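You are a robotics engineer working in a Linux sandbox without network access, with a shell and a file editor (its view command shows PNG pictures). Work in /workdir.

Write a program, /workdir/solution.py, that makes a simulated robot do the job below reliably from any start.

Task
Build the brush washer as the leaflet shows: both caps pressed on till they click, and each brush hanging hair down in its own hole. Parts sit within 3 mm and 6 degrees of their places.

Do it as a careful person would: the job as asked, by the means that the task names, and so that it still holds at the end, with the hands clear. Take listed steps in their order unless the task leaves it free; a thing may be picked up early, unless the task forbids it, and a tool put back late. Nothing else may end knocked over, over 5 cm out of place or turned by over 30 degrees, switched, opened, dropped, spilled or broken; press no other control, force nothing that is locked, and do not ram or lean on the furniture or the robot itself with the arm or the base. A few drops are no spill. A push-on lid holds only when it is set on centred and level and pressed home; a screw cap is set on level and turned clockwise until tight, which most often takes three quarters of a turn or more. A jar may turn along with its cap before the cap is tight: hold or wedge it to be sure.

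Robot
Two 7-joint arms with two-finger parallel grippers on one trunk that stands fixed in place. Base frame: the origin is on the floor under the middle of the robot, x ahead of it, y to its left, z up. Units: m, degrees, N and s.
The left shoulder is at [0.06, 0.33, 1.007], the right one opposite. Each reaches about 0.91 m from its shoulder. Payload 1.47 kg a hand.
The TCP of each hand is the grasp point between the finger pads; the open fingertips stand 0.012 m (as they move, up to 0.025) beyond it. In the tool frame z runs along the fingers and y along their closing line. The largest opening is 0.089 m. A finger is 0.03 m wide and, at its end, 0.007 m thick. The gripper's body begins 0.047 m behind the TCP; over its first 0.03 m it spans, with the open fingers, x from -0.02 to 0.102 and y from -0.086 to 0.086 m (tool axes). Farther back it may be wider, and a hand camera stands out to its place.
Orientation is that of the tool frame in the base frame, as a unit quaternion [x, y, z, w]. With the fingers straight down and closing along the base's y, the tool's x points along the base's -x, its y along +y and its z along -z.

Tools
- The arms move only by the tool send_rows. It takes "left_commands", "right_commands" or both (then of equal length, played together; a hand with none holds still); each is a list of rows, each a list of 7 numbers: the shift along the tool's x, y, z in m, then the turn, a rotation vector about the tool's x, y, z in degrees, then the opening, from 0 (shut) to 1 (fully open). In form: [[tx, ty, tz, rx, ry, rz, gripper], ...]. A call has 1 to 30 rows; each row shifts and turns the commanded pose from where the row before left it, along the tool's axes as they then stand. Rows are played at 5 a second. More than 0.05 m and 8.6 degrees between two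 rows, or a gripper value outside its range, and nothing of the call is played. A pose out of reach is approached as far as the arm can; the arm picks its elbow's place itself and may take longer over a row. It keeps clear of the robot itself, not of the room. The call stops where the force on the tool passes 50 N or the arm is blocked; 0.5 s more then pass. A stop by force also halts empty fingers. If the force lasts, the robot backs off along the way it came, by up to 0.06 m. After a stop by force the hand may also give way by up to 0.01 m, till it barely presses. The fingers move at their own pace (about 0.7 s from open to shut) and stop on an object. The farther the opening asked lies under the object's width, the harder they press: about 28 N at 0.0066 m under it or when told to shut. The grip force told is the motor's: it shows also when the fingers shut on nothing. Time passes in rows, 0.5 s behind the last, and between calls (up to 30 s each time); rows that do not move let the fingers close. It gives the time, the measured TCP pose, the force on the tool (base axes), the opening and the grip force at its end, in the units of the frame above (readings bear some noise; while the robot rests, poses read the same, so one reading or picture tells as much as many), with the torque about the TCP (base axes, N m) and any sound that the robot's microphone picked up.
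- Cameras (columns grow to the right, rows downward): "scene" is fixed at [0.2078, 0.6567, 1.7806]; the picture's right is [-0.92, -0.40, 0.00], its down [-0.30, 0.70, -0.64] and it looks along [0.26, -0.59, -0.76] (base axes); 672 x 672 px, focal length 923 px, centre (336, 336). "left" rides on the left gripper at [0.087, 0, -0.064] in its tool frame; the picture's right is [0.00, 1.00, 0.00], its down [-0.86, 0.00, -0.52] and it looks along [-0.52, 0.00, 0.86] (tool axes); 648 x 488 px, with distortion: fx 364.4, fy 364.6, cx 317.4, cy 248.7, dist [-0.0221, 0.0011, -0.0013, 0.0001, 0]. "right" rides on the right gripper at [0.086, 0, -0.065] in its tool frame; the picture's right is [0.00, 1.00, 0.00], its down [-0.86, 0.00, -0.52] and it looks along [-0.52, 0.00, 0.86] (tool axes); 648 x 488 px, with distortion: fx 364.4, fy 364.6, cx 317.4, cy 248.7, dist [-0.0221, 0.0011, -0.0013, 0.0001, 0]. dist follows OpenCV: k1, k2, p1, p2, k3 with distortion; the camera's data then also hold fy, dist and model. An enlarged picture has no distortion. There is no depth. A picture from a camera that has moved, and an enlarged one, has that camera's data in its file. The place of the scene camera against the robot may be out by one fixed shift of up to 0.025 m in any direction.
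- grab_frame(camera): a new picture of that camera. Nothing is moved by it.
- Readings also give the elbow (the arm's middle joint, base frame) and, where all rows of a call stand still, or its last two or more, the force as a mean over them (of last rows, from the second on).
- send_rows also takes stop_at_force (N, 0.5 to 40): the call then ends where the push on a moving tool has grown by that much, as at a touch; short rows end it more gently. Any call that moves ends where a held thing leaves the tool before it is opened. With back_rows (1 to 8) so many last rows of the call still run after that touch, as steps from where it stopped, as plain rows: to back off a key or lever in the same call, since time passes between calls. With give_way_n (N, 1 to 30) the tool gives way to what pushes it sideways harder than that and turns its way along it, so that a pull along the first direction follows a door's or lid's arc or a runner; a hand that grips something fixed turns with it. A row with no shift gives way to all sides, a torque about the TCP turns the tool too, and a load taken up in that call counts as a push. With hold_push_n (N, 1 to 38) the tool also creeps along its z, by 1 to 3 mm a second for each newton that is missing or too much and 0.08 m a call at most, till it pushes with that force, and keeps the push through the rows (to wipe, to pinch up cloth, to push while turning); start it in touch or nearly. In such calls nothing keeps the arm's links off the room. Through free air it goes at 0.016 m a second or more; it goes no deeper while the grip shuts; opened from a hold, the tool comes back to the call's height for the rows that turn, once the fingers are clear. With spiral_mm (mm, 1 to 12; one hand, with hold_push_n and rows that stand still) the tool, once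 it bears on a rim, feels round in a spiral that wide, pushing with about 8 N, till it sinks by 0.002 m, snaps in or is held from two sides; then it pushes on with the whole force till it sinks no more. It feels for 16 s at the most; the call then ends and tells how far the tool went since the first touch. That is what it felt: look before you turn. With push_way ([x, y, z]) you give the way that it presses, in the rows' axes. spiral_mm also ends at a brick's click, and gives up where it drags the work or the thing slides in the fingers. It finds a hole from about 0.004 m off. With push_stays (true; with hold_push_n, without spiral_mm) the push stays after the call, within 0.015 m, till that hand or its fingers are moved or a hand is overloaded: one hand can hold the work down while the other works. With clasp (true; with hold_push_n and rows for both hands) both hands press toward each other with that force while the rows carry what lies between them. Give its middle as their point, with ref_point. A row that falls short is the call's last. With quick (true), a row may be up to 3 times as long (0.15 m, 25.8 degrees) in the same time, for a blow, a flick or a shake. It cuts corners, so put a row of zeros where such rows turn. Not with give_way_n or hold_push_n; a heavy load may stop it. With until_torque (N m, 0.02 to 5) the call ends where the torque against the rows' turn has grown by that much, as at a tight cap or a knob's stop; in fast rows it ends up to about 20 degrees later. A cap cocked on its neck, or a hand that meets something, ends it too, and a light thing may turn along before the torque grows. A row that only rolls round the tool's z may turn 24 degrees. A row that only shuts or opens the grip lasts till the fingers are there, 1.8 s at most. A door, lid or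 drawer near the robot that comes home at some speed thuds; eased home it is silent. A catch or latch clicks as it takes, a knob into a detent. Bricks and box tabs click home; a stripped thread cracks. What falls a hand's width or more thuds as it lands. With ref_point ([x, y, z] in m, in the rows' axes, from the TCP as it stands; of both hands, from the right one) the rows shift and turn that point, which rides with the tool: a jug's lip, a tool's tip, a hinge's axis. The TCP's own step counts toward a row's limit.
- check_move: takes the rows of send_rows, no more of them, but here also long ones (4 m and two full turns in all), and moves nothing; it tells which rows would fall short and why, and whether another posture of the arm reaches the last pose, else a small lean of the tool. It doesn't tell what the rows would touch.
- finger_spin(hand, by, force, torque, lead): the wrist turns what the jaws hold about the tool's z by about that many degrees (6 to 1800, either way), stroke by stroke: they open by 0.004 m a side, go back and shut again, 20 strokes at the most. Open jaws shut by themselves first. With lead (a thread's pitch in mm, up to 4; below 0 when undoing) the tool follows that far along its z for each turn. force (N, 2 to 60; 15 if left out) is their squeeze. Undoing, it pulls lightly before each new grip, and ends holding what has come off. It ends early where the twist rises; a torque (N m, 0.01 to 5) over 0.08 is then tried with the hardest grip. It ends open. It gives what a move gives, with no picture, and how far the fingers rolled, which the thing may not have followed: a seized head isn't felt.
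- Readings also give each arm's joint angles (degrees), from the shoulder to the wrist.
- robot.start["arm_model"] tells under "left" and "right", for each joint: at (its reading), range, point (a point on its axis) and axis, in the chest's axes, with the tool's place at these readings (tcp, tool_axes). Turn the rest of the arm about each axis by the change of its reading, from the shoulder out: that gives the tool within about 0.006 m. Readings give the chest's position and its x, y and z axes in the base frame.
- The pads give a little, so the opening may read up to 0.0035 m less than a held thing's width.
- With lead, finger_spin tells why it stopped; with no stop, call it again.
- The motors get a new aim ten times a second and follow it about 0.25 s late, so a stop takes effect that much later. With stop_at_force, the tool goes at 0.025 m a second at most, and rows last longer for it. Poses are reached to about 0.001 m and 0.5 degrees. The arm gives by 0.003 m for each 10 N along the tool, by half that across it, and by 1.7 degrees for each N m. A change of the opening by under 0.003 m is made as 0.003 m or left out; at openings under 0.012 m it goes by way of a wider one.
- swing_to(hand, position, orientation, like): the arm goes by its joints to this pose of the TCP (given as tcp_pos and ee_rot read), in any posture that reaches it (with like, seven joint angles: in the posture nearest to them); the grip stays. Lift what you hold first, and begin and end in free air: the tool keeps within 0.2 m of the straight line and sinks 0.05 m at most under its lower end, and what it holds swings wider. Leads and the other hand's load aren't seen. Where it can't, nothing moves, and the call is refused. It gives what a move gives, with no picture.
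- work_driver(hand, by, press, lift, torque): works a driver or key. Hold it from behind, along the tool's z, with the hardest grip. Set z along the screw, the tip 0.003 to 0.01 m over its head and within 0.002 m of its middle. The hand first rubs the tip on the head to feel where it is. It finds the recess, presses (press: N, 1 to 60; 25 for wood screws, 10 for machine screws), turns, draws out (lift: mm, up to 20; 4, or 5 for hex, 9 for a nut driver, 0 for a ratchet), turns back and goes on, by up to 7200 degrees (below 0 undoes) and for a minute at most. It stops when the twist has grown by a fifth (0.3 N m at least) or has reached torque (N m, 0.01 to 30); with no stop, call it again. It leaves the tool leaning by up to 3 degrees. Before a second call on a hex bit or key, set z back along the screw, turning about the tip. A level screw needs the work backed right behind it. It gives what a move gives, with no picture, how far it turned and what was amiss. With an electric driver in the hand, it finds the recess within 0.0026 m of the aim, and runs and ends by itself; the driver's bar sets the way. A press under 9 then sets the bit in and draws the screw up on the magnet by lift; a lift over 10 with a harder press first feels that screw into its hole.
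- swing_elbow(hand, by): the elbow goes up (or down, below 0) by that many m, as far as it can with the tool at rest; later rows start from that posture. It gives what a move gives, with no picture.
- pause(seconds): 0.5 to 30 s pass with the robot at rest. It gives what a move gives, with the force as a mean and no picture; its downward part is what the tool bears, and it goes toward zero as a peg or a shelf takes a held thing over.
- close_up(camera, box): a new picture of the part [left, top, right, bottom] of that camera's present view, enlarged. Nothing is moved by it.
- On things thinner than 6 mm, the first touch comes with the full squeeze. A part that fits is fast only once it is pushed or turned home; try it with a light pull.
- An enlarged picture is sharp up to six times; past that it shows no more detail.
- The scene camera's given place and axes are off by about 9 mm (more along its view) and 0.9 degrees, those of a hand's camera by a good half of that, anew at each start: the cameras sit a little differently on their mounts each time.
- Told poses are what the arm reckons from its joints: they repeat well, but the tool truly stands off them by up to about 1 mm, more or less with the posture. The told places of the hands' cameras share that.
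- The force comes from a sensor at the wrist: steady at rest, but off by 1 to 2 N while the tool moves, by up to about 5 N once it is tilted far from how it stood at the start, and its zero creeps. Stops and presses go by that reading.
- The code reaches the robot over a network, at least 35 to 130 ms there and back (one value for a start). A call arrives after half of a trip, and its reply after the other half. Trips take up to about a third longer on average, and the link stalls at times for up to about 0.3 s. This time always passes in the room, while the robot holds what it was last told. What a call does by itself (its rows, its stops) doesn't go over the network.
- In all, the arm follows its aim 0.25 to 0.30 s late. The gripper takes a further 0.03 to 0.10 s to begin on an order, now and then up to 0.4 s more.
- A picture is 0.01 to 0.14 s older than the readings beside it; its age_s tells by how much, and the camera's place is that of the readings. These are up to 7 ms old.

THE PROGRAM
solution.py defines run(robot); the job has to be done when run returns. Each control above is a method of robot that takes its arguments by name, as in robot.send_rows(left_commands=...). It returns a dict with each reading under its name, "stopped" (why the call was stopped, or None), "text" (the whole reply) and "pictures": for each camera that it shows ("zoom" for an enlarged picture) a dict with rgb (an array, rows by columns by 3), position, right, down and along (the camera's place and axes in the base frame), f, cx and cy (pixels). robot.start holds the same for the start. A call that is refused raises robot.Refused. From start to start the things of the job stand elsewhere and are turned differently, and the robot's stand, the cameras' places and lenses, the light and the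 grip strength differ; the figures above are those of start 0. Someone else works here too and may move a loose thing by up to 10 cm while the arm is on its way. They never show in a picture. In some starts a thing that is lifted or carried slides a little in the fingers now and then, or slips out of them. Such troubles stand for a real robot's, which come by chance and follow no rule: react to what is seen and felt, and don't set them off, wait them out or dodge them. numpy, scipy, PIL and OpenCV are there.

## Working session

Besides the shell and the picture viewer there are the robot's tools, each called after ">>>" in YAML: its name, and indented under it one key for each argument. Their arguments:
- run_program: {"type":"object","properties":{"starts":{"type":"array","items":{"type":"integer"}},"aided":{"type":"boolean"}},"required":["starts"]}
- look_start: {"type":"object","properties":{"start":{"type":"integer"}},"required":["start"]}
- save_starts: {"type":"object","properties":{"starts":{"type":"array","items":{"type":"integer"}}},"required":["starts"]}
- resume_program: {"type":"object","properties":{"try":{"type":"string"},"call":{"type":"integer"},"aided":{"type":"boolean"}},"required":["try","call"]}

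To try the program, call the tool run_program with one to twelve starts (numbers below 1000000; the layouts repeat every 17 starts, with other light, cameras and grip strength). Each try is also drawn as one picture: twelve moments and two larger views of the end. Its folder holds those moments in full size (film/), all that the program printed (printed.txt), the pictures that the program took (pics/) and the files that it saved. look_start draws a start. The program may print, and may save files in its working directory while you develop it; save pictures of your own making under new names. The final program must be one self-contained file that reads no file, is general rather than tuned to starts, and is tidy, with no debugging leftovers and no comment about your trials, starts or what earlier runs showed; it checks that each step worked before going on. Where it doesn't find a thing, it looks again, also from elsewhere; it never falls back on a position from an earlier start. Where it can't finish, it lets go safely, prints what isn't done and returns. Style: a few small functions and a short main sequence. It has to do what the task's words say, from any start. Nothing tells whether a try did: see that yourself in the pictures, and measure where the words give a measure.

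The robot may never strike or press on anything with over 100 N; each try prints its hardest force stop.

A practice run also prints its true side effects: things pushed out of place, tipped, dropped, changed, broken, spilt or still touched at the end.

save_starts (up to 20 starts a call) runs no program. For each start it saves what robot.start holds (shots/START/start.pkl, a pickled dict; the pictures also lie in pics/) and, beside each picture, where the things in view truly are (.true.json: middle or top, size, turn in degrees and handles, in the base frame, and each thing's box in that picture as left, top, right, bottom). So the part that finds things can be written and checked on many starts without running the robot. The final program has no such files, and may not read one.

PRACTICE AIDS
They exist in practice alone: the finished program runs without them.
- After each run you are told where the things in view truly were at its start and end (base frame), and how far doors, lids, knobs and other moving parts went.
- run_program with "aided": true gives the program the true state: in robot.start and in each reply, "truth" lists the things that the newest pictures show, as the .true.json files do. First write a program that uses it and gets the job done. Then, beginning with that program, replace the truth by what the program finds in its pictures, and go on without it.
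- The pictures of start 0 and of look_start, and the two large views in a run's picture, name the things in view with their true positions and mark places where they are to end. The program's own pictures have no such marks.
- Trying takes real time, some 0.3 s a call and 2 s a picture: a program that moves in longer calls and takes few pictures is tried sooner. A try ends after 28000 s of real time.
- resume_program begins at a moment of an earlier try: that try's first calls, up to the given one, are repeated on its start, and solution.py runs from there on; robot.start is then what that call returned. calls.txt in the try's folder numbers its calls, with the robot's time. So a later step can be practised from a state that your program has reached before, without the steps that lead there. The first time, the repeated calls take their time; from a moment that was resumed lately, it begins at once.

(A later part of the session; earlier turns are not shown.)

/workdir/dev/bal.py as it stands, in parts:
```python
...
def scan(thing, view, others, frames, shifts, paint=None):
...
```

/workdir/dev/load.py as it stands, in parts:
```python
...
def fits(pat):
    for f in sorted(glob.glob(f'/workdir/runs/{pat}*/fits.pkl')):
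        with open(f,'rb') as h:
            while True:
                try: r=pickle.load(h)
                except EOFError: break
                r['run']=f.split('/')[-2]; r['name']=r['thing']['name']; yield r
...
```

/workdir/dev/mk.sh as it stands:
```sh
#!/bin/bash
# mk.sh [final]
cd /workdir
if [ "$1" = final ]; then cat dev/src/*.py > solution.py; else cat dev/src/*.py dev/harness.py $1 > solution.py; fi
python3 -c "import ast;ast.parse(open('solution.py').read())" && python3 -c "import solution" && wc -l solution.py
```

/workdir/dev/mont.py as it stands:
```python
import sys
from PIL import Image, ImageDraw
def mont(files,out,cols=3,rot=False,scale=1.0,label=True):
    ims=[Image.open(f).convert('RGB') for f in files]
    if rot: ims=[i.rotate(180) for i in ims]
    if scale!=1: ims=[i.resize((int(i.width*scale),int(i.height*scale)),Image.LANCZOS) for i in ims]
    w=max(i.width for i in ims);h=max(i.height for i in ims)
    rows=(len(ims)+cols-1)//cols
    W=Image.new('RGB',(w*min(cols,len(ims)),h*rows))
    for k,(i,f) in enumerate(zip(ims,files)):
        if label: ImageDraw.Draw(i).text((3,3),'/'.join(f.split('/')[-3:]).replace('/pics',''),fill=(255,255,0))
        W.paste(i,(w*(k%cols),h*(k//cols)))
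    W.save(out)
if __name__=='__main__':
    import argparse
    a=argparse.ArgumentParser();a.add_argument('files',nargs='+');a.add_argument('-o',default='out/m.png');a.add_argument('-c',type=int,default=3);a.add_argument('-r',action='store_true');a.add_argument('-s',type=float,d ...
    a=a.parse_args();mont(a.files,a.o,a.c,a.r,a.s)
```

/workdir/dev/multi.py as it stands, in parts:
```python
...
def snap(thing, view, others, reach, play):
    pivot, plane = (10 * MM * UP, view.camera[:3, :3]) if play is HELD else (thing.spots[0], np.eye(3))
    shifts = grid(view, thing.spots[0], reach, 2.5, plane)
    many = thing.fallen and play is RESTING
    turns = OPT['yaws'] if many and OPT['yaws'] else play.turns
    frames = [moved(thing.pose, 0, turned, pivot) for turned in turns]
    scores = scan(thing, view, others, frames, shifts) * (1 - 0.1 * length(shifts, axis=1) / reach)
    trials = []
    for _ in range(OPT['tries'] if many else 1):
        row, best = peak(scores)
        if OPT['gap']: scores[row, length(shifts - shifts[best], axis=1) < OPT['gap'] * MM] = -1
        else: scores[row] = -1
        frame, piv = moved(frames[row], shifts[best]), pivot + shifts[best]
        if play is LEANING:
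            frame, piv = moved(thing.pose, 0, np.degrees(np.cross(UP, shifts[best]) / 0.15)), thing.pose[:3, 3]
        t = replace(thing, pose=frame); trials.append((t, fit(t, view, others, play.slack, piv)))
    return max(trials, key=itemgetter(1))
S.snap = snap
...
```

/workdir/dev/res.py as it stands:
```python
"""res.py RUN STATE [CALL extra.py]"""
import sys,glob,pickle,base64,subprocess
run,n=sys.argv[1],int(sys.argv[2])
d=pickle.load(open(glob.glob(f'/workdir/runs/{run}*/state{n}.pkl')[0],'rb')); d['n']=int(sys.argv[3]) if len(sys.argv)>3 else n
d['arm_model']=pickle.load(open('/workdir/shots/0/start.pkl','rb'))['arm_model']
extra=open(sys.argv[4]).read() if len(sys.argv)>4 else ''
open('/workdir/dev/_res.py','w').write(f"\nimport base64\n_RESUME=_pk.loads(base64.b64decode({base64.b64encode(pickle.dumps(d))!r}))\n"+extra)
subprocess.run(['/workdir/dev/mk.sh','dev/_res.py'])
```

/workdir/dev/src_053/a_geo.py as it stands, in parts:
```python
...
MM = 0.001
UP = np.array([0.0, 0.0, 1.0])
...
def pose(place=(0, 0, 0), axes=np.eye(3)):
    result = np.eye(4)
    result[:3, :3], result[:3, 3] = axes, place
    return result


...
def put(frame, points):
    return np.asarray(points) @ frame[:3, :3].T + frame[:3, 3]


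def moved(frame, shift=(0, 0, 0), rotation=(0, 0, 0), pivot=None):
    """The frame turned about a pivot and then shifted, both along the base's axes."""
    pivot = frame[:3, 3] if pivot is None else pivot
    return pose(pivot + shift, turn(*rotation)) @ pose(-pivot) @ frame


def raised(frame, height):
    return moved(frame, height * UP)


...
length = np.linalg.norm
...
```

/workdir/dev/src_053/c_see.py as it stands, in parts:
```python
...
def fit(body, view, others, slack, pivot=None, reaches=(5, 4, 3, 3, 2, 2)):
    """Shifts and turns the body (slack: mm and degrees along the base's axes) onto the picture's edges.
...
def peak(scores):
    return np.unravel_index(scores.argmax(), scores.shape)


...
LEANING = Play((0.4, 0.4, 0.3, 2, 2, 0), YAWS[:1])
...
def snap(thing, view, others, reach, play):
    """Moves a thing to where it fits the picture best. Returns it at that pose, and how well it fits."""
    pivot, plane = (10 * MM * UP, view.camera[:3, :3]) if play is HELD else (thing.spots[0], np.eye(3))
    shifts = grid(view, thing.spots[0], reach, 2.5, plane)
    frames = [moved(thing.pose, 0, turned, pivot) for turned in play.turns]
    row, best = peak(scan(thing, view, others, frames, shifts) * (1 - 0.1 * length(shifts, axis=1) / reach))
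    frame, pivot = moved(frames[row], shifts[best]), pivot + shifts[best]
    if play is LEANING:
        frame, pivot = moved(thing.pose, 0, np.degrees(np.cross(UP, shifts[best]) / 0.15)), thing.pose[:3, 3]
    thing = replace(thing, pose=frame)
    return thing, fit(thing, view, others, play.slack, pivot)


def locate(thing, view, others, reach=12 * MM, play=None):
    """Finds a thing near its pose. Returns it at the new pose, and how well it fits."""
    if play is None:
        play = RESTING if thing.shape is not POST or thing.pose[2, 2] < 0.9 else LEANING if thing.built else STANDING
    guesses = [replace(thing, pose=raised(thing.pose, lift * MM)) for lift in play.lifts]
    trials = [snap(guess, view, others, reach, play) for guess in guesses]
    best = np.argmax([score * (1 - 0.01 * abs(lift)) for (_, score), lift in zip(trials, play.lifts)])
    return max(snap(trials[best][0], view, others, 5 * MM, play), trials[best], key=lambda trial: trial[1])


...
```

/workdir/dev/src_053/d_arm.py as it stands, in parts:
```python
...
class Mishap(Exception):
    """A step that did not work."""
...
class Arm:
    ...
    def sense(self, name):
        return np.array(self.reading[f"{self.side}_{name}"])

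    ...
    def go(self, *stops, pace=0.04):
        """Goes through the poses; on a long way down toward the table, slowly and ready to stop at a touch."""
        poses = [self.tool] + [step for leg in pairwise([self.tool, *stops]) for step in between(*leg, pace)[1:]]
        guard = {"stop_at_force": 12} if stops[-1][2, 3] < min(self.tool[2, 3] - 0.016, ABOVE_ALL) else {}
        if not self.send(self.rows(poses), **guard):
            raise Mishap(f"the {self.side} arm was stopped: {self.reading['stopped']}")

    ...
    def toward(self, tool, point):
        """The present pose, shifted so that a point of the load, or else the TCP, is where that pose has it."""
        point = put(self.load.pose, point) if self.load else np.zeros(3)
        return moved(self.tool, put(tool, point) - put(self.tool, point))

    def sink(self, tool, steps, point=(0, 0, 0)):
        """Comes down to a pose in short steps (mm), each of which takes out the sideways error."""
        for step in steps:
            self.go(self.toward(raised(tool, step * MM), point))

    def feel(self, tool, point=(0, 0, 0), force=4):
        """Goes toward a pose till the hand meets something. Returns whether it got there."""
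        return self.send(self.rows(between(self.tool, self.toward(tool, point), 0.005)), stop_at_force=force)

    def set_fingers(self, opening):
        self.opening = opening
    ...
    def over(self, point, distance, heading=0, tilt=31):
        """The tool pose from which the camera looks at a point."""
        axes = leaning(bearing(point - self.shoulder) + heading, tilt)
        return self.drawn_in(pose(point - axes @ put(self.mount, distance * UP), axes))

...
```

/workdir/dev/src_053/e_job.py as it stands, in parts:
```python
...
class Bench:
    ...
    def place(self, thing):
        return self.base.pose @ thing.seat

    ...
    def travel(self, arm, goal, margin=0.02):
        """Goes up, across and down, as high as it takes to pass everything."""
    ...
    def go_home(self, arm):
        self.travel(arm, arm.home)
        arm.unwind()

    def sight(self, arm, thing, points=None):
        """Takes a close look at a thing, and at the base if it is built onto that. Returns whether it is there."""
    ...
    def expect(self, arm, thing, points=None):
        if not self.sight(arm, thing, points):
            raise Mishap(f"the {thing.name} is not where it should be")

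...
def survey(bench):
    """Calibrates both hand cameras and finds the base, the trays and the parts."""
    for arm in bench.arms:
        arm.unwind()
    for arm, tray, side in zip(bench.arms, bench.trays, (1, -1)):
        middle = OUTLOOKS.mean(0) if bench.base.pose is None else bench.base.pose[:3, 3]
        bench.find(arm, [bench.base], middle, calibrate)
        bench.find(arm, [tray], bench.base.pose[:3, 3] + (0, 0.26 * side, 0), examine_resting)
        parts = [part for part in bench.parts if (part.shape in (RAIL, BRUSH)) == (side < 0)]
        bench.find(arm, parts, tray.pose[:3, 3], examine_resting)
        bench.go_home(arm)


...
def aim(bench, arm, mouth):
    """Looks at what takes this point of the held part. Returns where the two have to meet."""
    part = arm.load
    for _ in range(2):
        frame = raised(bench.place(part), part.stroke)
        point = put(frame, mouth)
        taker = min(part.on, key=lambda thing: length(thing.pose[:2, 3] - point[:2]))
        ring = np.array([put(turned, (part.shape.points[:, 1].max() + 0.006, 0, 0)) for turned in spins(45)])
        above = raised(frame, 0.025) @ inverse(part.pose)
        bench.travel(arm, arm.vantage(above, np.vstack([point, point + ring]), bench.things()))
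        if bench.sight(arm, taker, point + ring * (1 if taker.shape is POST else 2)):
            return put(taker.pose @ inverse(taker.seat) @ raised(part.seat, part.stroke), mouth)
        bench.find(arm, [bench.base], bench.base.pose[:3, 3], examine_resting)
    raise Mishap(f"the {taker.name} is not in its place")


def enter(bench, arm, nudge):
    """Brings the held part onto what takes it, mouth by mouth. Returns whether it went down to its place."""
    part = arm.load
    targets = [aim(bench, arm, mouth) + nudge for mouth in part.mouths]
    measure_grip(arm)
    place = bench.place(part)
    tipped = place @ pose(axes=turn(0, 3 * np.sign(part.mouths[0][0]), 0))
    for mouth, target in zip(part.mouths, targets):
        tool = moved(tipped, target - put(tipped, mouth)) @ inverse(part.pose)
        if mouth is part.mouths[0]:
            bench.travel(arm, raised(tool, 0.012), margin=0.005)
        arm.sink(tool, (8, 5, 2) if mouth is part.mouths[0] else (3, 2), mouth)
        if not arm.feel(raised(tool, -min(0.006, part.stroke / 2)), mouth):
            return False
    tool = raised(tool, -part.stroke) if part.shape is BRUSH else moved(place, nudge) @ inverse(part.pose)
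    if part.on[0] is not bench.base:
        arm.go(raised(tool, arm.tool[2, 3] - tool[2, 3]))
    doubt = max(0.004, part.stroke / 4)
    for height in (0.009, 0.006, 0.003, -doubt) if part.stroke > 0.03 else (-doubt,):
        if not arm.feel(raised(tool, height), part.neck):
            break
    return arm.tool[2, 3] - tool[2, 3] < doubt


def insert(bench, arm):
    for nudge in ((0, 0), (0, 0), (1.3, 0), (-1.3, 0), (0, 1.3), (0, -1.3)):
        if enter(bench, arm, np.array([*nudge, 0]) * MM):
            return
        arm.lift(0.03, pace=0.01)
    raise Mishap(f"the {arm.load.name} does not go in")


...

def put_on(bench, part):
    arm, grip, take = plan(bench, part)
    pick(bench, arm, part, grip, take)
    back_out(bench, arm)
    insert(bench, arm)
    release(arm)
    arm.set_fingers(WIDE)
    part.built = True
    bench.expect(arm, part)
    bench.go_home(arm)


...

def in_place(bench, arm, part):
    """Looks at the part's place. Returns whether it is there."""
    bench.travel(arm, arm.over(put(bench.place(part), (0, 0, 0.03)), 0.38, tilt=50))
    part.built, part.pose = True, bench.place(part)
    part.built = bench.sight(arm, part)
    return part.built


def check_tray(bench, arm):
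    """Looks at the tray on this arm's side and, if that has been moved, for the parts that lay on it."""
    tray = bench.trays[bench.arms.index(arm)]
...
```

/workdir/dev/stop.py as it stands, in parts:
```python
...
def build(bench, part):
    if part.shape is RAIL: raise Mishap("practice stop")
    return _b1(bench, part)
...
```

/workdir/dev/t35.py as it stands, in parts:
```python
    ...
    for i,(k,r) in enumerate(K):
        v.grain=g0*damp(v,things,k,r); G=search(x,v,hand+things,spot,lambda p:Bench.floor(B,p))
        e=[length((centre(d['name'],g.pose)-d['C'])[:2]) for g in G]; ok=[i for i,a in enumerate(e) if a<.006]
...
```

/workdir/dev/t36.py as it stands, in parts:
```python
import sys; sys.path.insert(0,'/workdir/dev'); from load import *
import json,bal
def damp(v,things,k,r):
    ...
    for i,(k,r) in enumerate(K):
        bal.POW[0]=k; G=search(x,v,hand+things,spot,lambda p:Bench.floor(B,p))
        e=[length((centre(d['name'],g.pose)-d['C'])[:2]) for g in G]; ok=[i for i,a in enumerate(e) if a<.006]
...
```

```bash
cd /workdir; cat > /tmp/e.py <<'EOF'
import sys; sys.path.insert(0,'/workdir/dev'); from ed import *
sub('c',
('''    """Moves a thing to where it fits the picture best. Returns it at that pose, and how well it fits."""
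''','''    """Moves a thing to where it fits the picture best. Returns it at that pose, and how well it fits.

    A fallen thing may lie close by others whose edges mislead the scan, so each of its turns gets a fit."""
'''),
('''    row, best = peak(scan(thing, view, others, frames, shifts) * (1 - 0.1 * length(shifts, axis=1) / reach))
    frame, pivot = moved(frames[row], shifts[best]), pivot + shifts[best]
    if play is LEANING:
        frame, pivot = moved(thing.pose, 0, np.degrees(np.cross(UP, shifts[best]) / 0.15)), thing.pose[:3, 3]
    thing = replace(thing, pose=frame)
    return thing, fit(thing, view, others, play.slack, pivot)
''','''    scores = scan(thing, view, others, frames, shifts) * (1 - 0.1 * length(shifts, axis=1) / reach)
    trials = []
    for row in range(len(frames)) if thing.fallen and not thing.built else peak(scores)[:1]:
        shift = shifts[scores[row].argmax()]
        frame, centre = moved(frames[row], shift), pivot + shift
        if play is LEANING:
            frame, centre = moved(thing.pose, 0, np.degrees(np.cross(UP, shift) / 0.15)), thing.pose[:3, 3]
        trial = replace(thing, pose=frame)
        trials.append((trial, fit(trial, view, others, play.slack, centre)))
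    return max(trials, key=itemgetter(1))
'''),
("key=lambda trial: trial[1])","key=itemgetter(1))"))
sub('d',
('''        """Comes down to a pose in short steps (mm), each of which takes out the sideways error."""
        for step in steps:
            self.go(self.toward(raised(tool, step * MM), point))
''','''        """Comes down to a pose in short steps (mm), each of which takes out the sideways error.

        Returns whether the way was free."""
        for step in steps:
            self.go(self.toward(raised(tool, step * MM), point))
            if self.sense("force")[2] > 8:
                return False
        return True
'''))
sub('e',
('''        arm.sink(tool, (8, 5, 2) if mouth is part.mouths[0] else (3, 2), mouth)
        if not arm.feel(raised(tool, -min(0.006, part.stroke / 2)), mouth):
            return False
''','''        if not (arm.sink(tool, (8, 5, 2) if mouth is part.mouths[0] else (3, 2), mouth)
                and arm.feel(raised(tool, -min(0.006, part.stroke / 2)), mouth)):
            return False
'''),
('''    raise Mishap(f"the {taker.name} is not in its place")
''','''    taker.built = False
    raise Mishap(f"the {taker.name} is not in its place")
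'''),
('''def in_place(bench, arm, part):
    """Looks at the part's place. Returns whether it is there."""
    bench.travel(arm, arm.over(put(bench.place(part), (0, 0, 0.03)), 0.38, tilt=50))
    part.built, part.pose = True, bench.place(part)
    part.built = bench.sight(arm, part)
    return part.built


''',''),
('''def put_on(bench, part):
''','''def in_place(bench, arm, part):
    """Looks at the part's place at a slant. Returns whether it is there."""
    bench.travel(arm, arm.over(put(bench.place(part), (0, 0, 0.03)), 0.38, tilt=50))
    part.built, part.pose = True, bench.place(part)
    part.built = bench.sight(arm, part)
    return part.built


def put_on(bench, part):
'''),
('''    part.built = True
    bench.expect(arm, part)
    bench.go_home(arm)
''','''    if not in_place(bench, arm, part):
        part.fallen = True
        raise Mishap(f"the {part.name} did not stay in its place")
    bench.go_home(arm)
'''),
('''    for arm in bench.arms:
        arm.clicked = False
    while part.mishaps < 6:
        try:
''','''    for arm in bench.arms:
        arm.clicked = False
    while part.mishaps < 6:
        try:
            for taker in part.on:
                if taker is not bench.base and not taker.built:
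                    taker.mishaps, taker.fallen = taker.mishaps + 1, True
                    build(bench, taker)
'''))
EOF
python3 /tmp/e.py; dev/mk.sh final
sed -e 's/^K=.*; tot/K=[(1,0)]; tot/' -e 's/v.grain=g0\*damp(v,things,k,r);//' -e 's/^import json$/import json,inspect as _i; exec(re.search(r"def search.*?\\[:10\\]",src,re.S).group(0)[:-5],S.__dict__); search=S.search/' dev/t35.py > dev/t36.py
cd dev; time ( (OMP_NUM_THREADS=1 python3 t36.py 0 > ../out/a0.txt 2>&1 &); OMP_NUM_THREADS=1 python3 t36.py 1 > ../out/a1.txt 2>&1); sleep 20; cat ../out/a[01].txt | sort | grep -vE " 0/[0-9]+\([0-9]\)$"
```

```text
1257 solution.py
                                                                                                          ^
                                                                                                          ^
    e=[length((centre(d['name'],g.pose)-d['C'])[:2]) for g in G]; ok=[i for i,a in enumerate(e) if a<.006]
    e=[length((centre(d['name'],g.pose)-d['C'])[:2]) for g in G]; ok=[i for i,a in enumerate(e) if a<.006]
  File "/workdir/dev/t36.py", line 24
  File "/workdir/dev/t36.py", line 24
IndentationError: unindent does not match any outer indentation level
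IndentationError: unindent does not match any outer indentation level
real	0m0.018s
user	0m0.014s
sys	0m0.003s
```

```bash
cd /workdir; sed -i 's/^         G=search/        G=search/' dev/t36.py; cd dev; time ( (OMP_NUM_THREADS=1 python3 t36.py 0 > ../out/a0.txt 2>&1 &); OMP_NUM_THREADS=1 python3 t36.py 1 > ../out/a1.txt 2>&1); sleep 20; cat ../out/a[01].txt | sort | grep -vE " 0/[0-9]+\([0-9]\)$"
```

```text
037_start139 207 sieve 116 off 81 -/18(7)
037_start139 221 sieve 116 off 34 -/28(13)
037_start141 190 sieve 31 off 11 1/26(1)
037_start141 206 sieve 31 off 81 3/33(1)
037_start142 208 sieve 116 off 70 -/10(98)
037_start142 218 sieve 116 off 67 -/13(7)
037_start144 234 post 97 off 87 2/14(4)
037_start144 274 post 97 off 80 1/12(4)
038_start146 199 sieve 105 off 70 -/24(17)
038_start146 223 sieve 105 off 65 -/24(32)
038_start148 308 post 89 off 94 1/15(1)
038_start150 210 sieve 105 off 126 -/14(57)
038_start151 207 pot 90 off 34 1/13(1)
038_start152 472 orange brush 90 off 77 -/24(16)
040_start159 299 pot 13 off 60 -/15(6)
040_start162 216 post 85 off 99 -/14(22)
040_start166 335 rail 45 off 23 -/5(17)
042_start167 274 sieve 116 off 81 -/22(6)
042_start167 308 sieve 116 off 129 -/24(18)
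051_start189 224 post 88 off 102 2/13(0)
051_start191 240 post 90 off 97 1/15(4)
051_start192 261 sieve 0 off 9 1/22(1)
051_start193 333 rail 90 off 16 -/6(104)
051_start193 349 rail 90 off 75 -/3(104)
051_start194 816 teal brush 90 off 95 3/22(1)
053_204 334 post 90 off 84 -/13(8)
053_204 413 post 90 off 39 -/14(6)
[23.]
[25.]
real	2m6.759s
user	2m4.989s
sys	0m0.682s
```

```bash
cd /workdir; cat dev/x187.py; cat > dev/x204.py <<'EOF'
_sv1 = survey
def survey(bench):
    _sv1(bench); p = bench.parts[3]
    p.mishaps, p.fallen, p.opening = 1, True, p.width + .008
    p.pose = pose((.653, .113, .80))
EOF
python3 dev/res.py 054_start204 244 285 dev/x204.py
```

```text
def _run0(robot):
    bench=Bench(robot); survey(bench); p=bench.parts[2]
    p.pose=pose((.652,-.106,.82)); p.fallen=True; p.mishaps=1; p.opening=p.width+.008
    try: build(bench,p); print('built')
    except Mishap as e: print('Stopped',e)
1376 solution.py
```

>>> resume_program:
  try: "053_start204"
  call: 285
  aided: true

```text
start 204: the program ran to its end; ended at 1226 s after 568 calls; force stops 0; side effects: none; picture: runs/058_start204/film.png
truly, at the start (base frame, m): washer base middle [0.623, -0.052, 0.774], turned -91.0 degrees; rinsing pot middle [0.568, 0.291, 0.792], turned -95.0 degrees; pot sieve middle [0.561, 0.202, 0.801], turned -95.0 degrees; washer post middle [0.659, 0.289, 0.845], turned -95.0 degrees; washer post middle [0.654, 0.229, 0.845], turned -95.0 degrees; brush rail middle [0.667, -0.322, 0.769], turned -93.0 degrees; orange brush middle [0.577, -0.319, 0.778], turned -3.0 degrees; teal brush middle [0.621, -0.321, 0.778], turned -3.0 degrees; pink brush middle [0.533, -0.316, 0.778], turned -3.0 degrees; post cap middle [0.645, 0.139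, 0.772], turned -95.0 degrees; post cap middle [0.591, 0.144, 0.772], turned -95.0 degrees; blank sheet middle [0.58, -0.56, 0.76], its own corners [[0.499, -0.483, 0.761], [0.511, -0.648, 0.761], [0.661, -0.637, 0.761], [0.649, -0.472, 0.761]], 100% lying open; washer part tray middle [0.598, 0.224, 0.77], turned -95.0 degrees
truly, at the end (base frame, m): washer base middle [0.623, -0.052, 0.774], turned -91.0 degrees; rinsing pot middle [0.593, -0.051, 0.8], turned -105.0 degrees; pot sieve middle [0.593, -0.051, 0.813], turned -91.0 degrees; washer post middle [0.661, 0.043, 0.854], turned -74.0 degrees; washer post middle [0.656, -0.148, 0.854], turned -130.0 degrees; brush rail middle [0.659, -0.052, 0.918], turned -91.0 degrees; orange brush middle [0.661, -0.004, 0.9], turned 17.0 degrees; teal brush middle [0.66, -0.052, 0.9], turned 3.0 degrees; pink brush middle [0.658, -0.1, 0.9], turned 1.0 degrees; post cap middle [0.661, 0.043, 0.931], turned -91.0 degrees; post cap middle [0.657, -0.148, 0.931], turned -123.0 degrees; blank sheet middle [0.58, -0.56, 0.76], its own corners [[0.499, -0.483, 0.761], [0.511, -0.648, 0.761], [0.661, -0.637, 0.761], [0.649, -0.472, 0.761]], 100% lying open; hanging part tray middle [0.601, -0.318, 0.768], turned -93.0 degrees; washer part tray middle [0.597, 0.223, 0.77], turned -95.0 degrees
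truly, parts that move: brush drawer slides from 0 (shut) to 300 (open) mm: 0 at the start, 0 to 0 on the way, 0 at the end
Trying again: the cap is not where it should be.
```

```bash
cd /workdir; grep -v "^\[[0-9]* [0-9]*s\]     " runs/058_start204/log2.txt | cut -c1-170 | grep -E "PLAN|MISHAP|=====|FINAL|see post|TRI|see cap" | sed -n '1,62p' | cut -c1-150; python3 dev/mont.py runs/053_start204/film/11* runs/058_start204/film/0[3-6]* -c 5 -s 0.45 -o out/a.png
```

```text
[288 0s] ===== post
[300 378s]   see post 0.39 at [589.  147.5 768.4] moved [-4.7  3.9  0.9] [ 1.6  1.7 -0. ] err [-72.1 -55.3  75.4] tilt 90
[300 378s]   see post 0.41 at [591.2 147.2 760.1] moved [-2.5  3.5 -7.4] [ 0.7  0.6 -3.7] err [-71.9 -55.2  67.5] tilt 90
[310 395s] TRI post 0.16 at [584.5 124.9 793.6] axis [0.23, 0.04, 0.97] err [-71.4 -67.1 100. ] tilt 90 1.2s
[310 395s] TRI post 0.17 at [592.3 136.2 751.3] axis [0.12, 0.01, 0.99] err [-72.  -58.1  59.2] tilt 90 1.4s
[312 399s]   see post 0.39 at [643.4 142.1 766.5] moved [-5.2 10.7  0.5] [4.3 2.  0. ] err [-27.7 -59.3  74.7] tilt 90
[312 399s]   see post 0.35 at [650.  131.4 758.5] moved [ 1.5 -0.  -7.5] [-0.3 -0.8 -3.9] err [-24.9 -63.6  67. ] tilt 90
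[322 414s] TRI post 0.15 at [680.3 101.  769.1] axis [-0.33, 0.31, 0.89] err [-20.1 -69.5  69. ] tilt 90 1.4s
[322 414s] TRI post 0.11 at [674.9 107.1 779.7] axis [-0.31, 0.31, 0.9] err [-24.  -63.6  80.1] tilt 90 1.4s
[324 418s]   see post 0.32 at [742.6 -26.7 762. ] moved [-0.7  4.3  0. ] [ 1.2 -0.3 -0. ] err [ 86.1 120.4 -11.5] tilt 1
[324 418s]   see post 0.32 at [741.4 -27.6 771.2] moved [-1.8  3.5  9.2] [-0.3 -0.6 -0. ] err [ 84.5 121.6  -2.3] tilt 1
[326 421s]   see post 0.24 at [746.3  -3.1 762. ] moved [-0.6 -0.2 -0.5] [4.3 0.1 0. ] err [ 90.1 145.6 -11.5] tilt 1
[326 421s]   see post 0.26 at [757.5 -14.3 780.3] moved [ 10.6 -11.5  17.8] [-0.2 -0.4 -2.9] err [100.9 140.6   6.5] tilt 1
[328 423s]   see post 0.25 at [678.  239.3 771. ] moved [ -0.3 -12.1   0. ] [0.  0.  0.1] err [  4.3 -35.2   0. ] tilt 90
[328 423s]   see post 0.38 at [674.5 238.7 773.1] moved [ -3.7 -12.7   2.1] [-0.4 -0.  -0.7] err [ -0.2 -35.8   2.7] tilt 90
[338 440s] TRI post 0.21 at [684.8 250.1 782.3] axis [-0.06, -0.98, -0.17] err [  5.9 -23.1  -2. ] tilt 90 1.3s
[338 440s] TRI post 0.14 at [680.9  92.5 740.4] axis [-0.0, 0.94, 0.33] err [  6.6 -27.5  -4.4] tilt 90 1.3s
[340 444s]   see post 0.23 at [672.9 242.4 771. ] moved [-7.9  3.2  0. ] [0.  0.  5.9] err [  4.8 -31.9   0. ] tilt 90
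[340 444s]   see post 0.29 at [686.6 255.8 773.2] moved [ 5.7 16.6  2.2] [ 1.5 -0.1 -3. ] err [  6.1 -18.4   0.2] tilt 90
[342 447s]   see post 0.26 at [730.8 136.3 762.8] moved [5.2 2.  0.4] [ 0.3 -2.  -0. ] err [ 48.5 -55.2  70.8] tilt 90
[342 447s]   see post 0.28 at [730.2 136.9 737.5] moved [  4.6   2.6 -24.9] [-0.4  0.4 -0.2] err [ 51.2 -53.6  45.8] tilt 90
[344 450s]   see post 0.22 at [743.5  -8.7 763. ] moved [-6.6 -4.1  0.6] [-2.4  3.3 -0. ] err [ 97.2 139.3 -11.1] tilt 1
[344 450s]   see post 0.20 at [749.9  -0.4 765.7] moved [-0.2  4.3  3.3] [ 0.8 -0.1  4.3] err [ 99.2 143.6  -8.1] tilt 1
[346 452s]   see post 0.40 at [688.8 274.5 771. ] moved [-0.3  3.8  0. ] [ 0.  -0.   0.6] err [7.6 0.3 0. ] tilt 90
[346 452s]   see post 0.40 at [688.9 274.5 770.8] moved [-0.3  3.9 -0.2] [ 0.6 -0.   0.6] err [ 7.6  0.4 -1. ] tilt 90
[356 468s] TRI post 0.26 at [685.7 274.7 773.1] axis [-0.06, -1.0, -0.0] err [7.1 0.3 1.9] tilt 90 1.4s
[356 468s] TRI post 0.15 at [678.2 113.  765.7] axis [0.05, 1.0, -0.03] err [ 8.2 -2.6 -7.7] tilt 90 1.5s
[358 473s]   see post 0.26 at [670.8  98.7 771. ] moved [ -2.3 -13.6  -0. ] [ 0.  -0.   3.5] err [  0.1 -16.9   0. ] tilt 90
[358 473s]   see post 0.32 at [674.3  98.2 772. ] moved [  1.1 -14.    1. ] [-0.   0.  -2.9] err [ 12.4 -18.2   1. ] tilt 90
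[364 481s]   see post 0.38 at [589.2 143.4 769.3] moved [-4.3 -4.   1. ] [-1.4  1.6  0. ] err [-74.5 -37.1  75.8] tilt 90
[364 481s]   see post 0.36 at [593.4 145.2 763.9] moved [-0.1 -2.2 -4.4] [0.1 0.2 4.2] err [-73.1 -36.7  70.9] tilt 90
[374 498s] TRI post 0.14 at [573.7 127.1 772.6] axis [0.23, 0.29, 0.93] err [-81.7 -44.6  75.3] tilt 90 1.3s
[374 498s] TRI post 0.15 at [589.7 145.5 756.2] axis [0.11, 0.14, 0.98] err [-75.7 -38.3  63.4] tilt 90 1.6s
[376 502s]   see post 0.37 at [642.3 141.9 768. ] moved [  0.9 -11.1   1.3] [-4.5 -0.5  0.1] err [-30.7 -39.4  75.3] tilt 90
[376 502s]   see post 0.30 at [641.3 152.2 759.1] moved [-0.  -0.9 -7.5] [0.6 0.3 4.3] err [-31.  -36.   67.3] tilt 90
[386 519s] TRI post 0.19 at [647.5 116.6 775.3] axis [-0.03, 0.36, 0.93] err [-28.8 -49.9  78.4] tilt 90 1.4s
[386 519s] TRI post 0.12 at [682.3 166.4 763. ] axis [-0.33, 0.05, 0.94] err [-17.7 -24.7  67. ] tilt 90 1.4s
[388 524s]   see post 0.24 at [666.6 224.3 767.1] moved [1.3 5.2 0.4] [ 3.7 -1.8 -0. ] err [-17.5  27.1  74.9] tilt 90
[388 524s]   see post 0.23 at [663.9 218.5 769.7] moved [-1.4 -0.5  3. ] [-0.2 -0.4  1.6] err [-18.3  26.4  77.7] tilt 90
[390 526s]   see post 0.37 at [857.  192.7 767. ] moved [-0.4 -0.8  0. ] [-0.  -0.  -0.4] err [103.5  -3.8  -4. ] tilt 90
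[390 526s]   see post 0.40 at [857.3 193.  773.7] moved [-0.  -0.5  6.7] [ 0.1 -3.1 -0.3] err [104.   -3.6  -1.6] tilt 90
[400 543s] TRI post 0.28 at [857.3 195.3 774.6] axis [-1.0, -0.04, -0.09] err [104.2  -3.2  -3.5] tilt 90 1.1s
[400 543s] TRI post 0.13 at [696.  197.4 760.5] axis [1.0, 0.0, 0.01] err [101.5   2.7  -9.9] tilt 90 1.2s
[402 547s]   see post 0.23 at [806.6 197.8 763.4] moved [-8.6 -0.2  0.8] [-0.4  2.9  0. ] err [143.8   6.4  71.1] tilt 90
[402 547s]   see post 0.26 at [805.7 198.7 779. ] moved [-9.5  0.7 16.4] [-0.2 -1.2  0.3] err [137.2   7.1  87.2] tilt 90
[404 549s]   see post 0.28 at [764.7 193.2 762.2] moved [ 2.9 -0.5 -0.1] [-0.1 -1.5  0. ] err [91.9 -5.5 70.6] tilt 90
[404 549s]   see post 0.27 at [760.7 192.7 755.8] moved [-1.  -1.  -6.5] [0.2 1.1 3.2] err [91.8 -6.2 64. ] tilt 90
[406 552s]   see post 0.25 at [730.5 100.3 762.3] moved [5.2 0.2 0.1] [ 0.1 -2.  -0. ] err [ 53.2 -98.7  70.6] tilt 90
[406 552s]   see post 0.25 at [731.9 115.4 746.4] moved [  6.7  15.4 -15.7] [ 1.   0.4 -1.4] err [ 57.9 -84.8  54.8] tilt 90
[408 555s]   see post 0.26 at [661.3 246.6 767.1] moved [-1.   0.1  0.1] [-0.1 -0.1 -0. ] err [-17.7  60.5  74.9] tilt 90
[408 555s]   see post 0.27 at [661.5 246.  764.4] moved [-0.9 -0.5 -2.6] [-0.6 -0.2 -0.1] err [-17.6  60.4  72.2] tilt 90
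[410 558s]   see post 0.45 at [675.6 275.4 771. ] moved [ 0.1 -0.1  0. ] [ 0.   0.  -2.8] err [1.2 0.9 0. ] tilt 90
[410 558s]   see post 0.46 at [675.4 275.3 773. ] moved [-0.1 -0.2  2. ] [ 0.8  0.  -2.7] err [1.2 0.9 1. ] tilt 90
[420 572s] TRI post 0.22 at [683.5 274.4 788.7] axis [-0.05, -0.99, -0.1] err [5.6 0.4 9.9] tilt 90 1.4s
[420 572s] TRI post 0.14 at [678.7 104.9 750.9] axis [0.02, 0.97, 0.26] err [  6.4 -13.3   0.3] tilt 90 1.4s
[422 576s]   see post 0.18 at [685.1 181.4 771. ] moved [ 5.5 -0.1  0. ] [ 0.  -0.   1.8] err [20.3 65.3  0. ] tilt 90
[422 576s]   see post 0.19 at [697.  165.7 770.4] moved [ 17.4 -15.7  -0.6] [ 0.3 -0.   2.2] err [31.7 49.8 -0.2] tilt 90
[426 585s] PLAN post left grip [4] head 269 roll -0.00 ext 0.565 crowd 4.2; head -31 roll 0.00 ext 0.411 crowd 0.0; 4.9s
[430 602s]   see post 0.47 at [675.5 275.5 771. ] moved [-0.6  0.1  0. ] [ 0. -0. -0.] err [-0.1  1.   0. ] tilt 90
[433 607s]   see post 0.48 at [675.3 275.3 771. ] moved [-0.3 -0.2  0. ] [ 0.  -0.   0.1] err [-0.3  0.8  0. ] tilt 90
[458 638s]   see post 0.49 at [661.7  43.  774.2] moved [ 0.6 -0.1  0.2] [ 0.6 -0.8  0. ] err [0.6 0.1 0.6] tilt 1
[461 643s] ===== rail
```

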